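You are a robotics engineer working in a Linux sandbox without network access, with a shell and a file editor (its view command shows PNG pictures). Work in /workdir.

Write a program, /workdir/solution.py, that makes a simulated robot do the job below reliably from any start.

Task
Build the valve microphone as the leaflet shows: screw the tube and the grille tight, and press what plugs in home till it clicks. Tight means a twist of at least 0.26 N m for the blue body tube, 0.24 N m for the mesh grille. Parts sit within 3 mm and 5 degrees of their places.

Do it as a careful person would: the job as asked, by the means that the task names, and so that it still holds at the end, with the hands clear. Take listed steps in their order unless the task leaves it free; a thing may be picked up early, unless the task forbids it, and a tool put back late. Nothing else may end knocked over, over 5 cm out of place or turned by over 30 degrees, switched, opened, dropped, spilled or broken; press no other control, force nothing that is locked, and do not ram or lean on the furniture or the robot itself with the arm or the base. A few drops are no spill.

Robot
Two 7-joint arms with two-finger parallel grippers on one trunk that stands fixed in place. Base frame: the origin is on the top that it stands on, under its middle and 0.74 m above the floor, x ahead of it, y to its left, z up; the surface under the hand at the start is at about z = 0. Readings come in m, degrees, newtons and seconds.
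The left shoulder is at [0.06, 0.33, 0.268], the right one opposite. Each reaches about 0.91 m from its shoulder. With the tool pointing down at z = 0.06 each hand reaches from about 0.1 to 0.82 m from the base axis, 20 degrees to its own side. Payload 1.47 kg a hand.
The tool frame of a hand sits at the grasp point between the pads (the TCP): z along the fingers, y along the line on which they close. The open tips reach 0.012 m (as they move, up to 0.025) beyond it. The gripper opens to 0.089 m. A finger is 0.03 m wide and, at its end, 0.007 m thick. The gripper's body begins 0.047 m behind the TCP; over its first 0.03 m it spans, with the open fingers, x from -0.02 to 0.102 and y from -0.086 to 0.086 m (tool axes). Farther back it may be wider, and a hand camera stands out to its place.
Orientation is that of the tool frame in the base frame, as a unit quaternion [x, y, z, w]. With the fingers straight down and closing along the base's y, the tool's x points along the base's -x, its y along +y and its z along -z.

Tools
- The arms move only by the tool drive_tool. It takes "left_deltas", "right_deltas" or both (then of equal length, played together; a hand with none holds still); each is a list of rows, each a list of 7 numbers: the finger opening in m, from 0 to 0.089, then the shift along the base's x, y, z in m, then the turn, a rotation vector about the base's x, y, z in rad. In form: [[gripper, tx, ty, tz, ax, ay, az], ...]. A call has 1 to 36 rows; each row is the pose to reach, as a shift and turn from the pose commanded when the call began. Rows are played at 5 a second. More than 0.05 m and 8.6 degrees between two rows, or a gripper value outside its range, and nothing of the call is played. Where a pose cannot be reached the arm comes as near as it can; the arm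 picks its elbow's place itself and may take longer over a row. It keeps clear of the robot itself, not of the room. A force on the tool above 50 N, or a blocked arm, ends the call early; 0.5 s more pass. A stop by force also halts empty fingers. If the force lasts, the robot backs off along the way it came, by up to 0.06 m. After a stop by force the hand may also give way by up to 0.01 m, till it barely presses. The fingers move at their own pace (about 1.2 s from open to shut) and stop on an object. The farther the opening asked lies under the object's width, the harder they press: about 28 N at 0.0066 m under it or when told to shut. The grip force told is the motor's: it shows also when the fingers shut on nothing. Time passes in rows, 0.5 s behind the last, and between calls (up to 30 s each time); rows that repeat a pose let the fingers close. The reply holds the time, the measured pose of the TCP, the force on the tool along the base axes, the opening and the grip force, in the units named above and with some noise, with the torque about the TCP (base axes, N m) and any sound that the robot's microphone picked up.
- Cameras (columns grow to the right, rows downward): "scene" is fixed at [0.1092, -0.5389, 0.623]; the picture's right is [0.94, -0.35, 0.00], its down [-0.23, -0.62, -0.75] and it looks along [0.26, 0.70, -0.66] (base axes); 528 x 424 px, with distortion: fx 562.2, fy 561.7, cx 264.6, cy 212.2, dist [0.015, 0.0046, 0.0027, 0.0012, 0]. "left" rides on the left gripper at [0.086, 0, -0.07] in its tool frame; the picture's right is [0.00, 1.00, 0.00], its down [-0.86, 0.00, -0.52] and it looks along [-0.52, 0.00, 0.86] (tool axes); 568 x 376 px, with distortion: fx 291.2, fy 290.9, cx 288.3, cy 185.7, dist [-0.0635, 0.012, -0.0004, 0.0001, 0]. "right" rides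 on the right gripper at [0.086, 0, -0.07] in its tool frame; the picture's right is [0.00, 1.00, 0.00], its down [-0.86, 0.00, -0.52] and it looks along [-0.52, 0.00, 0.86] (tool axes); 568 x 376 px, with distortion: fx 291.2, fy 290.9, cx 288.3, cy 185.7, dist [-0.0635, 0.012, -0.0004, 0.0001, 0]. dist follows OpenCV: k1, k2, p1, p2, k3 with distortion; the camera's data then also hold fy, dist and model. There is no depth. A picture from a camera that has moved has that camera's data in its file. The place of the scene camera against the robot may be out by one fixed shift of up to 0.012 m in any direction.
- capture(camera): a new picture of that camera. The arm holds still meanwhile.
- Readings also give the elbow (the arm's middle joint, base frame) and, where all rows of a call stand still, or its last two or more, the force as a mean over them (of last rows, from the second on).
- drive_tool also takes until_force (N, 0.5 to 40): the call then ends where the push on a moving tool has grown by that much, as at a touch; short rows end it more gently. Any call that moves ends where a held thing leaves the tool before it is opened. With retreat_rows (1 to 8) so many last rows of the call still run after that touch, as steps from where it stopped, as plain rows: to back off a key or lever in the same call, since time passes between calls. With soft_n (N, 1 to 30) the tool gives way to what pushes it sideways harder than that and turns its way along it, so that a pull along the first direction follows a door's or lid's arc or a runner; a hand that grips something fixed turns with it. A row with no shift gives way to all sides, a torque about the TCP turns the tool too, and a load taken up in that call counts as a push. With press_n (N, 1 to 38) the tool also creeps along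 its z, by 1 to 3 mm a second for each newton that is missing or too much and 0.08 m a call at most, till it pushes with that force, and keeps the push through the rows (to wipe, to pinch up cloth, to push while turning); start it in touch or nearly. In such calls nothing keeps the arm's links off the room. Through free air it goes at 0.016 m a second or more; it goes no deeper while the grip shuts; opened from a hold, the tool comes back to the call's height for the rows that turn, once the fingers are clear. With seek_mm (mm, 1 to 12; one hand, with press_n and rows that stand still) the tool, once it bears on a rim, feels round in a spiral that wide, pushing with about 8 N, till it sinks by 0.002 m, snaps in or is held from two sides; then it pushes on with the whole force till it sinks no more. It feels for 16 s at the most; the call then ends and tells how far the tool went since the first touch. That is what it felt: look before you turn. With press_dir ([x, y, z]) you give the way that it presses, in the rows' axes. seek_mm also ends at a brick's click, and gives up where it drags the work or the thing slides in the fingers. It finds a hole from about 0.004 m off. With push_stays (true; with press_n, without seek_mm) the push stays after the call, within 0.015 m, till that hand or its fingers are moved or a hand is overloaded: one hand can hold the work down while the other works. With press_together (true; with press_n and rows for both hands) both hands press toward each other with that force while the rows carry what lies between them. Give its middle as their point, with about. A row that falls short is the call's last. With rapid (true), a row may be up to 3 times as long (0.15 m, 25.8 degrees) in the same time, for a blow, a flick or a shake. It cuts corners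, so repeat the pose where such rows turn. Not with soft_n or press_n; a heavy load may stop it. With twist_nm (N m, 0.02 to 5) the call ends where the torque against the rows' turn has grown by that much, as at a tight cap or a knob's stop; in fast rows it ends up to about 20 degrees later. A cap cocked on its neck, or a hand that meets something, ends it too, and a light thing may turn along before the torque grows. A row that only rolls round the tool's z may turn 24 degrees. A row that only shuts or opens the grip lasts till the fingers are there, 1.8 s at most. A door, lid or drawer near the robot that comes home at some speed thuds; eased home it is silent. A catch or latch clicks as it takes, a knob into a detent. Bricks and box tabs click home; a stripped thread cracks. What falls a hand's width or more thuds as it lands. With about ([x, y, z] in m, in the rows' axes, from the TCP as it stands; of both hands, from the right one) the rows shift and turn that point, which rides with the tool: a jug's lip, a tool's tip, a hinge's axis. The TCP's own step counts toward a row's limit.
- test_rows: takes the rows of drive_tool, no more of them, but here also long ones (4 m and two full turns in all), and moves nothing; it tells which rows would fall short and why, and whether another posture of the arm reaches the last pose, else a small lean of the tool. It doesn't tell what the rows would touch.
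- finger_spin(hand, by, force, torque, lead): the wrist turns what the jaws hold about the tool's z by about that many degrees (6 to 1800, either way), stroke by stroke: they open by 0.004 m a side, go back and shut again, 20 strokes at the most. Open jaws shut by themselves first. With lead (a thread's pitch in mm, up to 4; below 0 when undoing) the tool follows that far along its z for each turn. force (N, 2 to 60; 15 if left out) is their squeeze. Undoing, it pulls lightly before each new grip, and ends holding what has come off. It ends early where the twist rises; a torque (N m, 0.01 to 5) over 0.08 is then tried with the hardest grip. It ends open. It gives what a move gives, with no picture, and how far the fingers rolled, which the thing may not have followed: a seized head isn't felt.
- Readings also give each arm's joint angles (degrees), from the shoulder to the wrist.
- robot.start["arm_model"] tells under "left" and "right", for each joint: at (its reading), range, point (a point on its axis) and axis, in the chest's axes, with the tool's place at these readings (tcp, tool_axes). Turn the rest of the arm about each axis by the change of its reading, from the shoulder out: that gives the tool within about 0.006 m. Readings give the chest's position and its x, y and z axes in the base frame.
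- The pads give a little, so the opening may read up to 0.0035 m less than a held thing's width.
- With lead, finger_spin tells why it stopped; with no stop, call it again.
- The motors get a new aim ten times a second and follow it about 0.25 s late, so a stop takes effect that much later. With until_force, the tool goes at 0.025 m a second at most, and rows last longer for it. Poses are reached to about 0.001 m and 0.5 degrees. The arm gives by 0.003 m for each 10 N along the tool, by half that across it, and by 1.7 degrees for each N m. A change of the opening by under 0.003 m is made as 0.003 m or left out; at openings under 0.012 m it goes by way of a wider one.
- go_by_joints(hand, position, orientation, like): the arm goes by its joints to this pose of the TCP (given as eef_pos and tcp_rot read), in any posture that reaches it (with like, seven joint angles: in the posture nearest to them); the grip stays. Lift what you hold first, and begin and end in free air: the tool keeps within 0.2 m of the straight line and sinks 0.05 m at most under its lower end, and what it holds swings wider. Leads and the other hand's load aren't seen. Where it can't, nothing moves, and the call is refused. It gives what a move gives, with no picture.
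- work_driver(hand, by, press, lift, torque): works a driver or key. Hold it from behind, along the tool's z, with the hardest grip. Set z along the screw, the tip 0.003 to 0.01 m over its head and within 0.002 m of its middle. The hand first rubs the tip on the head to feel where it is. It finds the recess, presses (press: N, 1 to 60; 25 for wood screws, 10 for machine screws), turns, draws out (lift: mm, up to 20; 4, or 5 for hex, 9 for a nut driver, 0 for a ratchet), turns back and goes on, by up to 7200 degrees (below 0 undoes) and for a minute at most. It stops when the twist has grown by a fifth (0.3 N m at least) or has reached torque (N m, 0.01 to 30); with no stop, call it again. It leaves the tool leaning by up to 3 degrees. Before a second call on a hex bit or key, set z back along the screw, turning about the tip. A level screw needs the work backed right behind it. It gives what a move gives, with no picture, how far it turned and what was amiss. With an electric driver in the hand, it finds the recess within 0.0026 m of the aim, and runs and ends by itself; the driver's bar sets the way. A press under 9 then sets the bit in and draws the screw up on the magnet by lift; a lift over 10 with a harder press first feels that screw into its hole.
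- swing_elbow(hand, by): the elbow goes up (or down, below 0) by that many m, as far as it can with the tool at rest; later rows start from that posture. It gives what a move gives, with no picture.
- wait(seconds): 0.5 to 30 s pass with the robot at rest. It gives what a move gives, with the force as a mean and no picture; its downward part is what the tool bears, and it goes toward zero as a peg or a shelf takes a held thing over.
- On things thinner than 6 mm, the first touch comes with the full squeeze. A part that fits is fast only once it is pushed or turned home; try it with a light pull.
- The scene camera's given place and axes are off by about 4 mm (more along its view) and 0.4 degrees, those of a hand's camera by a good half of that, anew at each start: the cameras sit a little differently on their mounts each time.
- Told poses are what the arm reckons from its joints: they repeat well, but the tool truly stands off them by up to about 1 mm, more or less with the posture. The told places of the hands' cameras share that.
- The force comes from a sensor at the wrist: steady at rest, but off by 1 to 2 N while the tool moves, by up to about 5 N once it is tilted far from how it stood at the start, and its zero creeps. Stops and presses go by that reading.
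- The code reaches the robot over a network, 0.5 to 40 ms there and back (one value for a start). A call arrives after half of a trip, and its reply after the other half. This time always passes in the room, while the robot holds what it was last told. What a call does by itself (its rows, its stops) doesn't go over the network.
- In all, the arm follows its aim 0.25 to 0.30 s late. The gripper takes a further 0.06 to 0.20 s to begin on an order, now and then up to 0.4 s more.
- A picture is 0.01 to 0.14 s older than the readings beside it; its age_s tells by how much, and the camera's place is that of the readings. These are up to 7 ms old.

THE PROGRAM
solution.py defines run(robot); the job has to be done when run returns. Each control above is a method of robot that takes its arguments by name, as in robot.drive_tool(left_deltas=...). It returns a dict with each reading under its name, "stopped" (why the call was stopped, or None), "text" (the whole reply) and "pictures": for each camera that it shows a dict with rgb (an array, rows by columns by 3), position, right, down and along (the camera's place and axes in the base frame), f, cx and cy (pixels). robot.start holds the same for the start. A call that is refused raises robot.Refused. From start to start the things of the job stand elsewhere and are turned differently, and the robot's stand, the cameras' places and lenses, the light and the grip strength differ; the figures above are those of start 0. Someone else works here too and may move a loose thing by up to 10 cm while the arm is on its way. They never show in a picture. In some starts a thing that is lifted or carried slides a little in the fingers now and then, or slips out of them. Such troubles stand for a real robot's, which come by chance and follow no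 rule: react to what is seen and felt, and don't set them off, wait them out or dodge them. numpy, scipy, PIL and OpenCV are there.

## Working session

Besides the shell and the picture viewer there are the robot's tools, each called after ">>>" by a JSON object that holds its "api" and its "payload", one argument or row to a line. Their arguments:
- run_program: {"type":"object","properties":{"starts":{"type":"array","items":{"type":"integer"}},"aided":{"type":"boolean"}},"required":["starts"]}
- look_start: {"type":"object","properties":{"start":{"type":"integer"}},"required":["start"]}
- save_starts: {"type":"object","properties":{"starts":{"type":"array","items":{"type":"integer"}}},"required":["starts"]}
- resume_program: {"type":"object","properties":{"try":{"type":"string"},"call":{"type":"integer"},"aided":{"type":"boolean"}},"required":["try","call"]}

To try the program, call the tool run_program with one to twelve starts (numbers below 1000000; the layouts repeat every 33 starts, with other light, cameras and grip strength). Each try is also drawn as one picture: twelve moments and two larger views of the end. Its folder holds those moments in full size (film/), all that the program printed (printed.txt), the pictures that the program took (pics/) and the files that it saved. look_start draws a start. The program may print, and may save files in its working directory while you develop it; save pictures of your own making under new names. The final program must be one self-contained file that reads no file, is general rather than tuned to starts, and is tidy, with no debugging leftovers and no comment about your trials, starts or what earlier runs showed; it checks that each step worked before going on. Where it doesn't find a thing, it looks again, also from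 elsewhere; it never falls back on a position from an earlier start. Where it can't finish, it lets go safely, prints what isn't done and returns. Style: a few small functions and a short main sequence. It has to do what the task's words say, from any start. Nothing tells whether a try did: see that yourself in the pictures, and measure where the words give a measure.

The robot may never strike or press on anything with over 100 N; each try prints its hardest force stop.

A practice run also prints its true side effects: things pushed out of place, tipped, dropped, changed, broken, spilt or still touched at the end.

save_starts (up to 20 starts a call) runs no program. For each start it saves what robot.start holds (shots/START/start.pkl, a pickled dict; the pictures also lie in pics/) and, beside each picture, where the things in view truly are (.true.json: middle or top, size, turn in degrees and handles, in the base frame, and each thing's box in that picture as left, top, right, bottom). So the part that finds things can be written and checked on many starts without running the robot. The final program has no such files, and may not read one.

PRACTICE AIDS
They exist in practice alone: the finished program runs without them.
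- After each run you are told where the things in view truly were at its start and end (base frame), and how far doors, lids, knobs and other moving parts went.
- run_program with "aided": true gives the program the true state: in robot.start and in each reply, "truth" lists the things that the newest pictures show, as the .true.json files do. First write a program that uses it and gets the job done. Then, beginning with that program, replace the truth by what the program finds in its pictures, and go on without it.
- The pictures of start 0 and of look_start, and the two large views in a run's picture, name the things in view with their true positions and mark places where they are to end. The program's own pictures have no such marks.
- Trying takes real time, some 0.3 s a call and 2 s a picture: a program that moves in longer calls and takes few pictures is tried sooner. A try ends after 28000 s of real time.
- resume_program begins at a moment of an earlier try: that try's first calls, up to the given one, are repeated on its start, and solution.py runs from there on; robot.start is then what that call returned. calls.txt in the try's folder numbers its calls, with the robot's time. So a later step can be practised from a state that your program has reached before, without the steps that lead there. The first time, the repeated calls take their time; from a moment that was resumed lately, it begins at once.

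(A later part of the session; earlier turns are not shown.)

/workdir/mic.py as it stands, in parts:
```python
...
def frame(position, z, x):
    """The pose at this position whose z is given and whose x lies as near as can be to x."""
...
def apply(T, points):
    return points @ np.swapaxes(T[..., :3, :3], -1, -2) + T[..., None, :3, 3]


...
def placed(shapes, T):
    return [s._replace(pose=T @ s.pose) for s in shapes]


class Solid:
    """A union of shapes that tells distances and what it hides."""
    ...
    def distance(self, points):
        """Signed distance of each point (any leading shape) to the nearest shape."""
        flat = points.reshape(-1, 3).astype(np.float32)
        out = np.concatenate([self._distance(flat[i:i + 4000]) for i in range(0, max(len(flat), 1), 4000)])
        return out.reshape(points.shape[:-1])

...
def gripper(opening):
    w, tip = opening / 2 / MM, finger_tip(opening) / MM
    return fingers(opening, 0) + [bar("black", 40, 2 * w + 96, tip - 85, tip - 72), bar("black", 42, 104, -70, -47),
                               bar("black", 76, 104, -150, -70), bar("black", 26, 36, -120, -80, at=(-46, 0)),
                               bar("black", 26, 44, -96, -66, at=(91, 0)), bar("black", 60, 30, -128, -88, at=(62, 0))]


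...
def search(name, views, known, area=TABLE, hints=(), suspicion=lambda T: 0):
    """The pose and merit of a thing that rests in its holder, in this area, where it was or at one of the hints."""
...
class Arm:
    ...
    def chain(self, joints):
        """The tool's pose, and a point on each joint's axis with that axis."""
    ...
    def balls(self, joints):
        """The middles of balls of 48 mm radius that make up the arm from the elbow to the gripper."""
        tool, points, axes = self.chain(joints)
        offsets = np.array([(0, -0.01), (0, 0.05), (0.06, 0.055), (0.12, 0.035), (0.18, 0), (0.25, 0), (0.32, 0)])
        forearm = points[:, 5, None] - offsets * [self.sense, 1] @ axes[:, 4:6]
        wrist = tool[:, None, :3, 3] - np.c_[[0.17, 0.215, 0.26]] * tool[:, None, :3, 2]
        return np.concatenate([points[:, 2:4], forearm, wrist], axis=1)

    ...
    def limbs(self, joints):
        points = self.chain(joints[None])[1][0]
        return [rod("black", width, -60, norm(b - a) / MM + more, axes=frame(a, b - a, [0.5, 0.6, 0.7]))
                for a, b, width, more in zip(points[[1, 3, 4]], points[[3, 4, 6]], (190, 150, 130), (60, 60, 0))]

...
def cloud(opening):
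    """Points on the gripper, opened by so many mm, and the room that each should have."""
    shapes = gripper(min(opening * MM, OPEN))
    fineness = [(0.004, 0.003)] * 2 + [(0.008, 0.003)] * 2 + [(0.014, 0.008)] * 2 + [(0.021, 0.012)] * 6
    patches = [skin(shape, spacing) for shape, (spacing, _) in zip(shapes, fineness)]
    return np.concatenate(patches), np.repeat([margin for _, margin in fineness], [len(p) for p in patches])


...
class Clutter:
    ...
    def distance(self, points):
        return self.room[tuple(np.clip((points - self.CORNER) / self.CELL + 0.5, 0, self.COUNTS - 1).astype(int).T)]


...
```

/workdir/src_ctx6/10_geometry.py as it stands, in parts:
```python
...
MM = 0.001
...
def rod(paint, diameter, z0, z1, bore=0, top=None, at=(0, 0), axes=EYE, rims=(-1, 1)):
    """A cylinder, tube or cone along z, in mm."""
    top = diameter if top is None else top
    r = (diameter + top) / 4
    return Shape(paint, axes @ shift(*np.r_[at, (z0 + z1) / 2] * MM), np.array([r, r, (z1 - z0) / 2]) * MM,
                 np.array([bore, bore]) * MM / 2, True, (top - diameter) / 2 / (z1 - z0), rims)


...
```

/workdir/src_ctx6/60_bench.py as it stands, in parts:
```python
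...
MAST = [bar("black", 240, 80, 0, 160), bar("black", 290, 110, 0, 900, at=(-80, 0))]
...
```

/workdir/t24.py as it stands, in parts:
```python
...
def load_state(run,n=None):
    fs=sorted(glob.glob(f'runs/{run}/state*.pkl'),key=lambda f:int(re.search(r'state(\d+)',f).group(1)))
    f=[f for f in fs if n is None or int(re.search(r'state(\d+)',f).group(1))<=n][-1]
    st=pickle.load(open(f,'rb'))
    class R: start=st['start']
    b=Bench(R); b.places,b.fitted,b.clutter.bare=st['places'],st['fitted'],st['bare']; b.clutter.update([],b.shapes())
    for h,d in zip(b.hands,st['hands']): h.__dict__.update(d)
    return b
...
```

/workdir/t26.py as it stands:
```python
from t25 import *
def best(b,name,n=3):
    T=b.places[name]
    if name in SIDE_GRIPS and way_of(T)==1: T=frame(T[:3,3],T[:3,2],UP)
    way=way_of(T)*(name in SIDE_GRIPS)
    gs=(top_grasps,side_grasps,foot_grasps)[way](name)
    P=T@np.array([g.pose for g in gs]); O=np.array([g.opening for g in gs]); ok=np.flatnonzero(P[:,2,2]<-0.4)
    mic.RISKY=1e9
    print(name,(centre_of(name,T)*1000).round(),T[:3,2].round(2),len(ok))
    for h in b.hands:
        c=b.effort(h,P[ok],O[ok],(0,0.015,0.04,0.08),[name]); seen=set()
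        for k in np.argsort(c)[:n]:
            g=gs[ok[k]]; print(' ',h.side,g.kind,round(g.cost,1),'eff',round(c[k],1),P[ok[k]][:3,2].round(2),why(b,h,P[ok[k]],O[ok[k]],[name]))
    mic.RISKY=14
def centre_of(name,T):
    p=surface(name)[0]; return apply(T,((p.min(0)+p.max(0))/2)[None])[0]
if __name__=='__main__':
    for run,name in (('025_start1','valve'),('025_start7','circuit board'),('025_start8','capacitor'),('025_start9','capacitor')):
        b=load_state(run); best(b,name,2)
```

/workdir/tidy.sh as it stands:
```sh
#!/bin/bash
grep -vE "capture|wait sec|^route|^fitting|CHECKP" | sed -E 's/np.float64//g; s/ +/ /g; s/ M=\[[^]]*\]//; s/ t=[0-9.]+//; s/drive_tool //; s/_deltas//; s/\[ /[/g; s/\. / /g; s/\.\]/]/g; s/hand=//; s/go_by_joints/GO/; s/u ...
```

View /workdir/v/a.png

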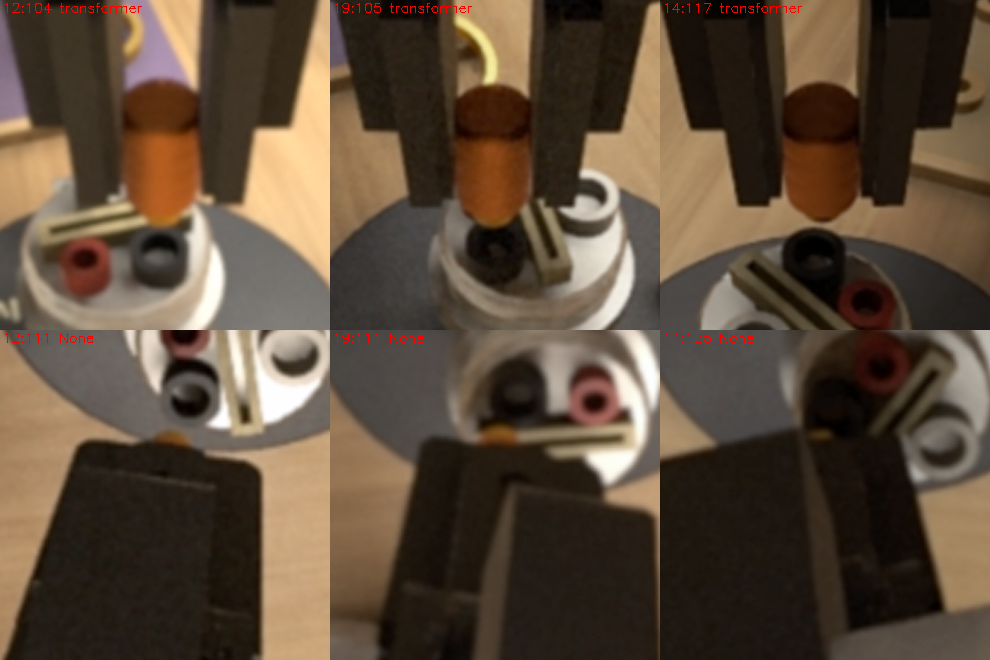

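```bash
cd /workdir && n=$(grep -n "TROUBLE" runs/033_start20/log.txt | head -1 | cut -d: -f1); sed -n "$((n-22)),$((n))p" runs/033_start20/log.txt | ./tidy.sh 200; grep -h "REFUSED" runs/033*/log.txt | sed -E 's/.*\]: //' | sort | uniq -c; grep -c REFUSED runs/033*/log.txt | tr '\n' ' '
```

```text
 #385 left=3x[0 0 0 0 0 0 0] -> p=[401.5 530.9 29.8] F=[0.14 0.36 0.03] w=21.9 g=28.0 
 #386 left=8x[0 -1.31 -6.61 29.23 0 0 0 ] uf=15 -> p=[400.6 524.3 59 ] F=[0 -0.4 -0.3] w=21.9 g=28.3 
in hand circuit board 0.77 c=[374.7 487.4 38.4] tilt=92.7 c=[374.9 487.5 38 ] tilt=92.8 0.30 TRUE [375 488 38] tilt=93 yaw=147.0
seat circuit board [0.13 100 ]
 #389 GO left -> p=[401 524.3 270.2] F=[0 0.2 -0.2] w=21.9 g=28.1 q=[-30 -23 5 135 -10 60 -144] dq=1 
 #390 GO left -> p=[234.5 369.2 159.7] F=[0.2 -0.4 0.1] w=21.9 g=27.8 q=[-37 -13 1 148 17 91 -64] dq=1 
 #391 GO left -> p=[256.3 269.8 217.7] F=[0.3 -0.4 -0.5] w=21.9 g=27.8 q=[-40 -9 -2 155 43 106 -24] dq=2 
 #392 GO left -> p=[315.3 265 305.6] F=[0.3 -0.8 -1.1] w=21.9 g=27.8 q=[-43 -5 -5 162 69 122 16] dq=4 
 #392 REFUSED GO left [-45 2 -1 161 42 118 11]: it found no way there; nothing moved
 #393 GO left -> p=[267.1 248.3 271.2] F=[0.4 -0.8 -0.7] w=21.9 g=27.9 q=[-42 -2 -5 162 55 120 14] dq=2 
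 #393 REFUSED GO left [-45 2 -1 161 42 118 11]: it found no way there; nothing moved
 #394 GO left -> p=[240.1 244 257.1] F=[0.1 -0.4 -0.5] w=21.9 g=27.7 q=[-42 0 -5 162 49 119 13] dq=2 
 #394 REFUSED GO left [-45 2 -1 161 42 118 11]: it found no way there; nothing moved
 #395 GO left -> p=[226.5 243.5 250.3] F=[0.3 -0.6 -0.6] w=21.9 g=27.5 q=[-42 1 -5 161 46 118 12] dq=2 
 #395 REFUSED GO left [-45 2 -1 161 42 118 11]: it found no way there; nothing moved
TROUBLE the robot refused the left arm's way
     48 it found no way there; nothing moved
runs/033_start1/log.txt:3 runs/033_start12/log.txt:1 runs/033_start14/log.txt:4 runs/033_start18/log.txt:1 runs/033_start19/log.txt:2 runs/033_start20/log.txt:20 runs/033_start21/log.txt:8 runs/033_start3/log.txt:8 runs/033_start9/log.txt:1 
```

```bash
cd /workdir && export OMP_NUM_THREADS=1 OPENBLAS_NUM_THREADS=1; cat > t53.py <<'EOF'
from t26 import *
def postures(pats):
    out=[]
    for f in sorted(sum([glob.glob(f'runs/{p}*/log.txt') for p in pats],[])):
        cur={'left':None,'right':None}; w={'left':88,'right':88}
        for l in open(f):
            m=re.search(r'REFUSED go_by_joints (\w+) \[(.*?)\]',l)
            if m: out.append((f[5:-8],m[1],np.array(m[2].split(),float),False,cur[m[1]],cur['left' if m[1]=='right' else 'right'],w[m[1]])); continue
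            m=re.search(r'go_by_joints hand=(\w+).* w=([\d.]+).* q=\[(.*?)\]',l)
            if m:
                q=np.array(m[3].split(),float); w[m[1]]=float(m[2]); out.append((f[5:-8],m[1],q,True,cur[m[1]],cur['left' if m[1]=='right' else 'right'],w[m[1]])); cur[m[1]]=q
    return out
b=load_state('033_start20'); H={h.side:h for h in b.hands}
def feats(side,q,qo,w):
    h=H[side]; j=np.radians(q); tool,P,A=(x[0] for x in h.arm.chain(j[None]))
    pts=apply(tool,cloud(int(round(w,-1)))[0]); B=h.arm.balls(j[None])[0]
    column=Solid([rod('w',130,0,330,at=h.arm.points[0,:2]/MM)])
    upper=Solid([rod('w',110,-60,norm(P[2]-P[1])/MM+300*0,axes=frame(P[1],P[3]-P[1],[.5,.6,.7]))._replace()]+[rod('w',110,0,norm(P[3]-P[1])/MM,axes=frame(P[1],P[3]-P[1],[.5,.6,.7]))])
    fore=Solid([rod('w',90,0,norm(P[4]-P[3])/MM,axes=frame(P[3],P[4]-P[3],[.5,.6,.7]))])
    mast=Solid(MAST); other=Solid(h.other.arm.limbs(np.radians(qo))+placed(gripper(0.08),h.other.arm.chain(np.radians(qo)[None])[0][0])) if qo is not None else mast
    return np.array([column.distance(pts).min(),upper.distance(pts).min(),fore.distance(pts).min(),mast.distance(pts).min(),column.distance(B[3:]).min()-.048,upper.distance(np.r_[B[2:6],B[-3:]]).min()-.048,mast.distance(B).min()-.048,other.distance(np.r_[pts,B]).min()])*1000
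if __name__=='__main__':
    D=postures(['033','032','031','029']); print(len(D))
    F=np.array([feats(d[1],d[2],d[5],d[6]) for d in D]); ok=np.array([d[3] for d in D]); pickle.dump((D,F),open('post.pkl','wb'))
    print('g-col g-upper g-fore g-mast a-col a-upper a-mast other')
    print('accepted pct',np.percentile(F[ok],[0,0.1,0.5,2],axis=0).round(0),sep='\n'); Q=np.array([d[2] for d in D]); print(np.percentile(Q[ok],[0,100],axis=0))
    seen=set()
    for d,f in zip(D,F):
        key=(d[0],tuple(np.round(d[2]/8)))
        if not d[3] and key not in seen and d[0][:3]=='033': seen.add(key); print(d[0][4:],d[1][0],d[2].astype(int),'from',d[4].astype(int) if d[4] is not None else None,f.round(0).astype(int))
EOF
python t53.py | sed -E 's/ +/ /g'
```

```text
7084
g-col g-upper g-fore g-mast a-col a-upper a-mast other
accepted pct
[[ 22. 26. -30. 21. 17. 25. 6. -9.]
 [ 39. 44. -8. 37. 34. 44. 24. 6.]
 [ 69. 72. 21. 57. 66. 62. 34. 20.]
 [117. 115. 45. 86. 98. 82. 48. 39.]]
[[-146. -53. -104. 23. -171. -60. -171.]
 [ 159. 72. 160. 169. 172. 173. 170.]]
start1 r [-69 -2 -4 118 35 173 0] from [-45 -6 -13 128 23 138 -12] [153 27 -33 366 213 128 217 578]
start1 r [-85 22 84 169 -36 -60 -94] from [ -59 36 71 166 -27 -57 -114] [211 222 63 274 81 71 263 147]
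start1 r [ 52 27 11 139 -28 -37 -138] from [ 36 13 19 131 -73 -9 -88] [353 349 77 54 184 131 43 78]
start12 r [ -12 24 78 87 -13 163 -170] from [ -19 24 78 95 -13 133 -165] [182 75 -41 140 246 149 207 344]
start14 r [ 32 7 9 156 -29 -26 11] from [ 52 12 2 135 -14 11 -34] [282 296 85 138 122 102 145 275]
start14 l [ 0 -22 9 136 -78 7 44] from [ -6 -21 8 139 -103 -15 84] [323 343 99 371 149 103 205 518]
start14 r [ -4 -21 20 155 -100 -6 41] from [ -21 -33 29 161 -130 -35 30] [209 215 88 220 130 117 182 399]
start14 r [ 31 -2 7 123 -91 6 80] from [ 4 -14 13 135 -114 -27 50] [389 375 92 287 218 146 165 315]
start18 r [ 5 -2 23 147 -91 -43 -94] from [ 23 8 15 125 -67 -9 -50] [221 233 65 99 149 131 167 239]
start19 l [-22 -25 6 144 -68 13 -41] from [ -28 -28 8 146 -103 -11 -70] [286 308 96 462 116 89 181 564]
start19 r [ 51 8 3 122 -36 15 -14] from [ 34 2 12 137 -53 -12 -60] [414 385 99 241 218 142 112 199]
start20 r [ 39 28 25 74 -74 23 -35] from [ 33 21 22 90 -102 -12 -53] [579 402 93 344 242 172 140 170]
start20 r [ 22 24 21 88 -79 -52 -91] from [ 33 21 22 90 -102 -12 -53] [461 304 62 268 243 161 193 206]
start20 l [-45 2 -1 161 42 118 11] from [-43 -5 -5 162 69 122 16] [ 38 51 59 207 73 92 234 462]
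start20 l [-43 2 -3 161 48 131 11] from [-41 3 -5 161 54 143 11] [ 48 56 51 219 75 89 234 476]
start20 l [-56 -15 -8 135 51 173 3] from [-43 -3 -2 160 62 158 24] [125 36 -22 290 159 140 164 540]
start20 l [-43 2 -2 160 68 173 64] from [-43 -3 -2 160 62 158 24] [ 49 34 -15 271 94 91 234 553]
start20 l [-58 -34 12 163 43 118 27] from [-55 -34 11 157 43 111 50] [ 40 49 53 210 74 83 88 465]
start20 l [-58 -36 12 158 43 119 40] from [-53 -35 9 155 43 114 53] [ 51 63 48 230 90 103 81 458]
start20 l [-57 -36 11 158 43 118 41] from [-53 -35 9 155 43 114 53] [ 53 64 49 233 91 103 83 460]
start20 l [-60 -34 14 163 43 119 27] from [-58 -34 8 162 43 90 28] [ 39 48 52 208 73 82 85 462]
start21 r [ 4 -26 -38 138 103 10 -104] from [ -7 -40 -49 139 126 -25 -141] [299 319 93 571 140 100 236 620]
start21 r [ -15 -22 -32 109 106 5 -100] from [ -2 -21 -44 101 130 -36 -132] [426 388 91 653 249 124 198 581]
start21 r [-29 -17 -7 127 -96 12 0] from [ -35 -20 -7 131 -132 -24 8] [350 360 95 583 215 146 185 564]
start21 r [-30 -16 1 130 -59 20 -37] from [-47 -18 -1 131 -82 -20 -58] [349 359 94 570 205 144 186 565]
start21 r [ 24 24 0 77 14 129 18] from [ 20 7 3 74 3 118 31] [286 206 46 287 243 148 201 22]
start21 r [ 24 24 0 78 3 124 25] from [ 23 16 3 73 -2 114 51] [298 223 48 306 243 151 201 48]
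start3 r [ 48 25 0 64 14 173 -61] from [ 54 40 -2 50 4 134 -91] [237 39 -38 143 241 159 133 262]
start3 l [ -87 56 76 162 -155 -19 53] from [-105 42 101 161 -157 -13 58] [ 79 86 74 98 52 58 198 33]
start3 l [ -96 50 89 162 -159 1 59] from [-105 42 101 161 -158 -13 58] [122 134 88 175 51 61 215 16]
start3 l [-105 40 102 164 -148 -35 52] from [-105 42 101 161 -158 -13 58] [ 54 49 65 84 41 51 205 56]
start3 l [-105 42 101 161 -163 -13 60] from [-105 42 101 161 -158 -13 58] [ 99 100 78 168 48 59 229 34]
start3 l [ 35 -8 6 129 -51 11 -11] from [ 19 -6 10 133 -78 -21 -46] [367 367 97 274 184 117 137 289]
start3 l [ 27 -7 12 110 -95 4 22] from [ 13 -6 18 113 -128 -24 8] [423 389 95 283 240 124 155 268]
start3 l [ 48 -4 11 103 -94 -18 27] from [ 40 -10 14 105 -122 -34 21] [432 368 81 110 256 124 64 60]
start9 r [-19 0 -14 87 29 164 -78] from [-32 2 -5 91 19 137 -51] [191 54 -22 338 262 138 227 226]
```

```bash
cd /workdir && export OMP_NUM_THREADS=1 OPENBLAS_NUM_THREADS=1; python - <<'EOF'
import pickle,numpy as np
D,F=pickle.load(open('post.pkl','rb')); Q=np.array([d[2] for d in D]); ok=np.array([d[3] for d in D])
free=(F[:,:2].min(1)>70)&(F[:,7]>60)
for lo,hi in ((-70,-40),(-40,-20),(-20,0),(0,10),(10,20),(20,30),(30,45),(45,140),(140,155),(155,165),(165,180)):
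    for nm,s in (('J5<45',np.abs(Q[:,4])<45),('45-135',(np.abs(Q[:,4])>=45)&(np.abs(Q[:,4])<135)),('>135',np.abs(Q[:,4])>=135)):
        m=free&s&(Q[:,5]>=lo)&(Q[:,5]<hi); print(f'J6 {lo}..{hi} {nm}: {m.sum()}/{(m&~ok).sum()}',end=' | ')
    print()
for k,nm in ((0,'col'),(1,'upper'),(7,'other'),(3,'mast'),(6,'a-mast')):
    print(nm,[(hi,int((m:=(F[:,k]<hi)&(F[:,k]>=lo)&(Q[:,5]>30)).sum()),int((m&~ok).sum())) for lo,hi in ((-99,20),(20,30),(30,40),(40,50),(50,60),(60,70),(70,90))])
EOF
sed -n '1454,1476p' runs/033_start21/log.txt | ./tidy.sh 150 | cut -c1-150
```

```text
J6 -70..-40 J5<45: 10/1 | J6 -70..-40 45-135: 61/2 | J6 -70..-40 >135: 14/0 | 
J6 -40..-20 J5<45: 23/2 | J6 -40..-20 45-135: 72/0 | J6 -40..-20 >135: 19/0 | 
J6 -20..0 J5<45: 38/0 | J6 -20..0 45-135: 66/4 | J6 -20..0 >135: 1/0 | 
J6 0..10 J5<45: 21/0 | J6 0..10 45-135: 28/5 | J6 0..10 >135: 3/0 | 
J6 10..20 J5<45: 31/1 | J6 10..20 45-135: 38/7 | J6 10..20 >135: 1/0 | 
J6 20..30 J5<45: 34/0 | J6 20..30 45-135: 25/2 | J6 20..30 >135: 0/0 | 
J6 30..45 J5<45: 194/0 | J6 30..45 45-135: 26/0 | J6 30..45 >135: 0/0 | 
J6 45..140 J5<45: 5691/0 | J6 45..140 45-135: 285/0 | J6 45..140 >135: 1/0 | 
J6 140..155 J5<45: 31/0 | J6 140..155 45-135: 4/0 | J6 140..155 >135: 0/0 | 
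J6 155..165 J5<45: 6/1 | J6 155..165 45-135: 0/0 | J6 155..165 >135: 0/0 | 
J6 165..180 J5<45: 1/1 | J6 165..180 45-135: 1/1 | J6 165..180 >135: 0/0 | 
col [(20, 0, 0), (30, 0, 0), (40, 11, 9), (50, 7, 5), (60, 8, 3), (70, 9, 0), (90, 28, 0)]
upper [(20, 0, 0), (30, 1, 1), (40, 5, 3), (50, 8, 5), (60, 14, 9), (70, 9, 3), (90, 36, 3)]
other [(20, 34, 0), (30, 43, 3), (40, 65, 4), (50, 65, 1), (60, 46, 0), (70, 65, 0), (90, 122, 0)]
mast [(20, 0, 0), (30, 2, 0), (40, 4, 0), (50, 8, 0), (60, 14, 0), (70, 19, 0), (90, 53, 0)]
a-mast [(20, 4, 0), (30, 16, 0), (40, 49, 0), (50, 80, 1), (60, 111, 0), (70, 71, 0), (90, 182, 8)]
choices grille ('right', (2.9), 1.29, (54, 90), 54)
vantage right 5.46 [0 0.03 0.2 ]
 #1047 right=3x[38.6 8.35 -0.92 5.42 0 0 0 ] uf=8 -> p=[307.4 -142 248.2] F=[2.6 -2.3 1 ] w=38.2 g=0.0 
 #1048 GO right -> p=[343.3 -307.8 229.9] F=[1.9 -1.7 0.6] w=38.2 g=0.0 q=[-8 -14 1 131 12 90 -49] dq=0 
 #1049 GO right -> p=[304 -467.3 220 ] F=[0.6 -0.7 0.3] w=38.2 g=0.1 q=[-29 -37 -2 150 1 68 -121] dq=2 
 #1050 GO right -> p=[303.8 -467.3 172.7] F=[1.3 -0.6 0.4] w=38.2 g=0.0 q=[-31 -34 0 156 3 59 -123] dq=0 
looked for grille 0.75 c=[298 -420.4 36.3] tilt=89.0 TRUE [298 -420 36] tilt=90 yaw=-161.0
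choices grille ('right', (2.31), 0.25, (54, 90), 54)
 #1053 GO right -> p=[341.9 -569.7 211.9] F=[0.3 0.6 0.2] w=38.2 g=0.0 q=[-32 -30 -2 154 -25 42 -99] dq=2 
 #1054 GO right -> p=[401.4 -607 261.5] F=[0.6 1.2 0.5] w=38.2 g=0.0 q=[-34 -27 -1 152 -52 24 -77] dq=1 
 #1055 GO right -> p=[453.9 -579.5 281.5] F=[-0.3 0.9 0.6] w=38.2 g=0.2 q=[-37 -24 -1 150 -79 6 -56] dq=1 
 #1056 GO right -> p=[461.4 -518 256.9] F=[-1.3 0.9 0.1] w=38.2 g=0.0 q=[-40 -21 -1 148 -104 -12 -35] dq=2 
 #1057 GO right -> p=[402.2 -464.8 205.2] F=[-0.1 0.1 0.4] w=38.2 g=0.1 q=[-42 -18 -2 146 -133 -29 -11] dq=1 
 #1058 GO right -> p=[284.5 -451.7 170.2] F=[0.4 -0.9 0.5] w=38.2 g=0.0 q=[-45 -14 -1 143 -161 -47 13] dq=0 
 #1059 GO right -> p=[284.8 -451.6 121 ] F=[0.4 -0.8 0.1] w=38.2 g=0.0 q=[-38 -9 -8 147 -159 -38 8] dq=1 
 #1060 right=3x[66 0 0 0 0 0 0] -> p=[284.7 -451.4 120.7] F=[0.55 -0.56 0.24] w=66.3 g=0.2 
seen grille 0.71 0.74 2 c=[297.8 -420.5 35.6] tilt=88.5 c=[297.3 -420.1 36.3] tilt=89.1 TRUE [298 -420 36] tilt=90 yaw=-161.0
```

```bash
cd /workdir && wc -l src/*.py && ls runs | tail -12
```

```text
   13 src/00_head.py
  177 src/10_geometry.py
   30 src/15_paints.py
   59 src/20_parts.py
  238 src/30_vision.py
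  197 src/40_finding.py
  242 src/50_robot.py
  148 src/55_grips.py
  222 src/60_bench.py
  269 src/70_taking.py
  176 src/80_fitting.py
   70 src/90_main.py
 1841 total
031_start22
032_start11
032_start4
033_start1
033_start12
033_start14
033_start18
033_start19
033_start20
033_start21
033_start3
033_start9
```

```bash
cd /workdir && cat src/60_bench.py
```

```text
# ---------------------------------------------------------------- the work place

MAST = [bar("black", 240, 80, 0, 160), bar("black", 290, 110, 0, 900, at=(-80, 0))]
COMPUTER = [bar("black", 400, 500, 0, 480, at=(-260, -700))]
WALLS = [bar("black", 3000, 3000, 0, 900, (1310, 1840)), bar("black", 600, 2000, 760, 900, at=(700, 0))]
PARKED = np.radians([-55, 0, 0, 100, 0, 80, 0])
LEVERS = np.array([0.6, 0.6, 0.4, 0.45, 0.25, 0.25, 0.1])  # about how far each joint moves the hand, in m for each radian


class Clutter:
    """Room kept over all that isn't bare table: as high as a basket at its edge, and as high as the leaflet toward the back."""

    CORNER, CELL, COUNTS = np.array([0.0, -0.9, 0.0]), 0.01, np.array([80, 180, 40])

    def __init__(self):
        self.cells = np.moveaxis(np.indices(self.COUNTS), 0, -1)[:, :, 0] * self.CELL + self.CORNER
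        self.bare = self.cells[..., 0] < 0.17
        self.update([], MAST)

    def update(self, views, shapes):
        for view in views:
            tone = cv2.blur(view.colours, (5, 5)) - WOOD
            wood = (np.abs(tone) < [0.12, 0.15, 1.0]).all(2) & (tone[..., 1] > -0.11 - 0.15 * tone[..., 2])
            self.bare |= (wood & ~view.blind)[view.indices(self.cells)] & (norm(self.cells - view.pose[:3, 3] * [1, 1, 0], axis=2) < 0.3)
        free = self.bare | (Solid(shapes).distance(self.cells + 0.01 * UP) < 0.02)
        free = cv2.morphologyEx(np.uint8(free), cv2.MORPH_CLOSE, np.ones((5, 5)))
        self.free = cv2.morphologyEx(free, cv2.MORPH_OPEN, np.ones((5, 5))) > 0
        depth = distance_transform_edt(~self.free, (self.CELL, 3 * self.CELL))
        height = np.minimum(0.07 + 1.5 * depth, np.interp(self.cells[..., 0], (0.4, 0.49), (0.1, 0.28))) * ~self.free
        taken = np.arange(self.COUNTS[2]) * self.CELL < height[..., None]
        self.room = (distance_transform_edt(~taken) - distance_transform_edt(taken) + taken - 0.5) * self.CELL

    def distance(self, points):
        return self.room[tuple(np.clip((points - self.CORNER) / self.CELL + 0.5, 0, self.COUNTS - 1).astype(int).T)]


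class Bench:
    """The two hands and all that is known of the table."""

    def __init__(self, robot):
        self.hands = left, right = Hand(robot, "left"), Hand(robot, "right")
        left.other, right.other = right, left
        self.places, self.fitted, self.clutter, self.surveys, self.missed = {}, {}, Clutter(), 0, []

    def poses(self):
        return self.places | {name: self.places["base"] @ T for name, T in self.fitted.items()}

    def next_part(self):
        return next((name for name in SEATS if name not in self.fitted), None)

    def built(self):
        """The shapes of the base and of all that is fitted to it, in the base's own frame."""
        return SHAPES["base"] + shapes_of(self.fitted)

    def shapes(self, but=()):
        return shapes_of(self.poses(), but)

    def suspicion(self, name, T):
        """How much less to trust a part that seems to be deep in the clutter, or where it was looked for in vain."""
        cluttered = self.clutter.distance(np.array([[*T[:2, 3], 0.12]]))[0] < 0
        return 0.3 * cluttered + 0.15 * sum(part == name and norm((T - place)[:3, 3]) < 0.03 for part, place in self.missed)

    def room(self, hand, points, but=(), more=()):
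        """How far each point of this hand or its arm is from the table, the things on it and the robot, as far as 0.1 m."""
        own, other = (h.arm.points[0, :2] / MM for h in (hand, hand.other))
        groups = [[rod("white", 150, 0, 330, at=own)], [rod("white", 130, 0, 330, at=other), rod("white", 260, 170, 360, at=other)],
                  MAST, COMPUTER, WALLS, more] + [placed(SHAPES[n], T) for n, T in self.poses().items() if n not in but]
        flat = points.reshape(-1, 3)
        room = np.minimum(flat[:, 2].clip(max=0.1), self.clutter.distance(flat))
        for shapes in filter(len, groups):
            middles = np.array([s.pose[:3, 3] for s in shapes])
            reach = np.array([np.abs(s.pose[:3, :3]) @ s.half for s in shapes]) + 0.1
            near = np.arange(len(flat))
            for axis, (low, high) in enumerate(zip((middles - reach).min(0), (middles + reach).max(0))):
                near = near[np.abs(flat[near, axis] - (low + high) / 2) < (high - low) / 2]
            room[near] = np.minimum(room[near], Solid(shapes).distance(flat[near]))
        return room.reshape(points.shape[:-1])

    def effort(self, hand, poses, opening, backs=(0,), but=(), more=(), way=None, spare=0.0):
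        """A cost for each pose of the tool, reached from so far back along it: for lack of room and for a strained arm."""
        joints, cost = hand.arm.solve(poses)
        cost += crowding(self.room(hand, hand.arm.balls(joints), but, more) - 0.048, 0.035)
        ways = np.stack([backed(poses, back, way) for back in backs], axis=1)
        if backs[-1]:
            cost = np.maximum(cost, 0.7 * hand.arm.solve(ways[:, -1], joints)[1])
        millimetres = np.rint(np.broadcast_to(opening, len(poses)) / MM).astype(int)
        for size in np.unique(millimetres):
            chosen = (millimetres == size) & (cost < NEVER)
            if chosen.any():
                points, margin = cloud(size)
                cost[chosen] += crowding(self.room(hand, apply(ways[chosen], points) + 0.0015 * UP, but, more), margin + spare)
        unease = sum(5 * np.exp(-np.square(steps_to(T[None], poses) * [25, 25, 25, 2.5, 2.5, 2.5]).sum(1)) for T in hand.mishaps)
        return np.where(cost < RISKY, cost + unease, NEVER)

    def travel(self, hand, target, back=0.0, way=None):
        """Brings the tool through free air to so far behind the target, in the posture that suits the target."""
        hand.aim, goal = target, backed(target, back, way)
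        near, strain = hand.arm.solve(np.array([goal, target]), hand.joints)
        step = step_between(hand.pose, goal)
        room = self._tool_room(hand, np.array([nudge(hand.pose, share * step) for share in np.linspace(0, 1, 12)]))
        if (strain.max() > 8 or np.abs(near[0] - hand.joints).max() > 0.6 or norm(step[:3]) > 0.1
                or room.min() < min(room[0], room[-1], 0.012) - 0.002):
            joints = hand.arm.solve(goal[None], hand.arm.solve(target[None])[0])[0][0]
            self.swing(hand, self._outside(hand, goal, joints)[1])
        if not hand.is_at(goal, 0.002):
            hand.glide(goal)
        if not hand.is_at(goal, 0.008):
            raise Trouble(f"the {hand.side} arm did not get where it should")

    def _tool_room(self, hand, poses):
        """For each pose of the tool, the room that the gripper and its load have."""
        return self.room(hand, apply(poses, hand.outside()), more=hand.other.shapes()).min(1)

    def _outside(self, hand, pose, joints):
        """The nearest pose straight behind or above this one at which the tool has room all round, and its posture."""
        backs = np.linspace(0, 0.12, 13)
        lines = np.array([backed(pose, back, way) for way in (None, UP) for back in backs])
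        postures, strain = hand.arm.solve(lines, joints)
        room = np.where(strain < NEVER, self._tool_room(hand, lines), -1).reshape(2, -1)
        passable = np.minimum.accumulate(room, axis=1) > min(room[0, 0], 0.012) - 0.002
        best = np.where(passable, np.minimum(room, 0.022) - 0.1 * backs, -1).argmax()
        return lines[best], postures[best]

    def swing(self, hand, joints):
        """Takes the arm to this posture by a way that has room, and by another where the robot refuses that."""
        out = self._outside(hand, hand.pose, hand.joints)[0]
        if not hand.is_at(out, 0.002):
            hand.glide(out)
        for _ in range(4):
            if all(hand.swing(stop) for stop in self._route(hand, joints)):
                return
        raise Trouble(f"the robot refused the {hand.side} arm's way")

    def _route(self, hand, joints):
        """The postures along a short and roomy way, from a random search that begins with ways which rise, cross and sink."""
        ends = np.array([hand.joints, joints])
        raised = np.tile(hand.arm.chain(ends)[0], (7, 1, 1, 1))
        raised[..., 2, 3] = np.maximum(raised[..., 2, 3], np.c_[[0, 0.12, 0.17, 0.22, 0.27, 0.32, 0.38]])
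        corners = hand.arm.solve(raised.reshape(-1, 4, 4), np.tile(ends, (7, 1)))[0].reshape(7, 2, 7)
        young = np.array([[ends[0], first, (first + last) / 2, last, ends[1]] for first, last in corners])
        routes, scores = np.zeros((0, 5, 7)), np.zeros((0, 3))
        for k, width in enumerate((0.35, 0.3, 0.2, 0.15, 0.1) * 4):
            routes, scores = np.r_[routes, young], np.r_[scores, self._weigh(hand, young)]
            order = np.argsort(scores.sum(1))
            _, risk, lack = scores[order[0]]
            if lack == 0 and (risk < 0.15 or k > 4):
                note("route", scores[order[0]], len(routes))
                route = routes[order[0]]
                steps = np.abs(np.diff(route, axis=0)) / ([0.7] * 6 + [1.6])
                return [stop for a, b, step in zip(route, route[1:], steps.max(1)) if step > 0.01
                        for stop in np.linspace(a, b, int(step) + 2)[1:]]
            young = np.repeat(routes[order[:4]], 6, axis=0)
            noise = RANDOM.normal(size=(24, 3, 7)) * (RANDOM.random((24, 3, 1)) < 0.6) * (RANDOM.random((24, 1, 7)) < 0.5)
            young[:, 1:-1] = np.clip(young[:, 1:-1] + width * noise * [1, 0.6, 0.3, 0.8, 1, 1.5, 2], *hand.arm.limits * 0.97)
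        note("no route", scores[order[0]], np.degrees(ends))
        raise Trouble(f"the {hand.side} arm finds no way")

    def _weigh(self, hand, routes):
        """For each route its length, a cost for passing close to things, and one for having too little room.

        Near its ends a point needs no more room than it has there."""
        marks = np.cumsum(norm(np.diff(routes, axis=1, prepend=routes[:, :1]) * LEVERS, axis=2) + 1e-9, axis=1)
        count = int(marks.max() / 0.025) + 8
        path = np.concatenate([np.transpose([np.interp(np.linspace(0, at[-1], count), at, joint) for joint in route.T])
                               for at, route in zip(marks, routes)])
        own = sparse(hand.outside(), 0.015)
        points = np.concatenate([apply(hand.arm.chain(path)[0], own), hand.arm.balls(path)], axis=1).reshape(len(routes), count, -1, 3)
        room = self.room(hand, points, more=hand.other.body())
        room[..., len(own):] -= 0.036
        needed = np.minimum(*(room[:, [end]] + 0.2 * norm(points - points[:, [end]], axis=3) for end in (0, -1)))
        risk = np.square((np.minimum(needed, 0.05) - room).max(2).clip(0) / 0.012) + 100 * hand.arm.shunned(path).reshape(len(routes), -1)
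        lack = (np.minimum(needed, 0.022) - 0.003 - room).max(2).clip(0)
        return np.c_[marks[:, -1], marks[:, -1] * risk.mean(1), 300 * lack.mean(1) + 100 * lack.max(1) + 2 * lack.any(1)]

    def park(self, hand):
        if not hand.is_at(hand.arm.chain(PARKED[None])[0][0], 0.03):
            self.swing(hand, PARKED)

    def survey(self, hand):
        """Pictures straight down on this hand's half of the table, each time with the fingers hiding something else."""
        views = []
        self.park(hand.other)
        if not hand.load:
            hand.set_grip(OPEN)
        roll = (0, -40, 40)[self.surveys % 3] * hand.sign
        for y in (0.48, 0.29, 0.1):
            self.travel(hand, frame([0.31, hand.sign * y, 0.36], [0, 0, -1], [0, 1, 0]) @ turn("z", roll) @ inv(CAMERA))
            views.append(hand.look().without(hand.carried()))
        return views

    def rise(self, hand):
        """Lifts the hand straight up till it and its load are above all that stands near them."""
        own = np.concatenate([skin(s, 0.01) for s in hand.shapes()])
        things = np.concatenate([skin(s, 0.01) for s in self.shapes()] + [own * [1, 1, 0]])
        gap, nearest = KDTree(own[:, :2]).query(things[:, :2], 30, distance_upper_bound=0.02)
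        height = (things[:, 2:] - np.r_[own[:, 2], 1][nearest]).max() + 0.015
        return height < 0 or hand.move(shift(z=min(height, 0.16)) @ hand.pose, 0.005, until_force=8)

    def vantage(self, hand, sights, wish, more=(), distances=(0.14, 0.18, 0.23), slopes=(25, 40, 55)):
        """Brings the camera to where it sees these points, from the direction that wish(directions) costs least."""
        middle, more = sights.mean(0), hand.other.body() + list(more)
        cameras = np.array([shift(*middle) @ turn("z", bearing) @ turn("x", -90 - slope) @ shift(z=-distance) @ turn("z", roll) @ turn("x", aim)
                            for bearing, slope, distance, roll, aim in product(range(0, 360, 20), slopes, distances, (0, 90, 180, 270), (0, -18))])
        poses, rays = cameras @ inv(CAMERA), middle - cameras[:, :3, 3]
        screen = Solid([s for s in self.shapes() + more if s.paint != "glass"])

        def further(k):
            hidden = screen.hides(np.tile(sights, (len(k), 1)), np.repeat(cameras[k, :3, 3], len(sights), axis=0))
            return self.effort(hand, poses[k], hand.opening, (0, 0.03), more=more, spare=0.02) + 4 * hidden.reshape(len(k), -1).mean(1)

        best, cost = cheapest(10 * norm(rays, axis=1) + wish(unit(rays)) + 0.6 * poses[:, 2, 2], further)
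        if best is None:
            raise Trouble(f"the {hand.side} camera finds no place to look from")
        note("vantage", hand.side, cost, cameras[best, :3, 3] - middle)
        self.travel(hand, poses[best])


def backed(poses, back, way=None):
    """Tool poses drawn back along their own z, or else along the given way."""
    return poses @ shift(z=-back) if way is None else shift(*back * np.asarray(way)) @ poses
```

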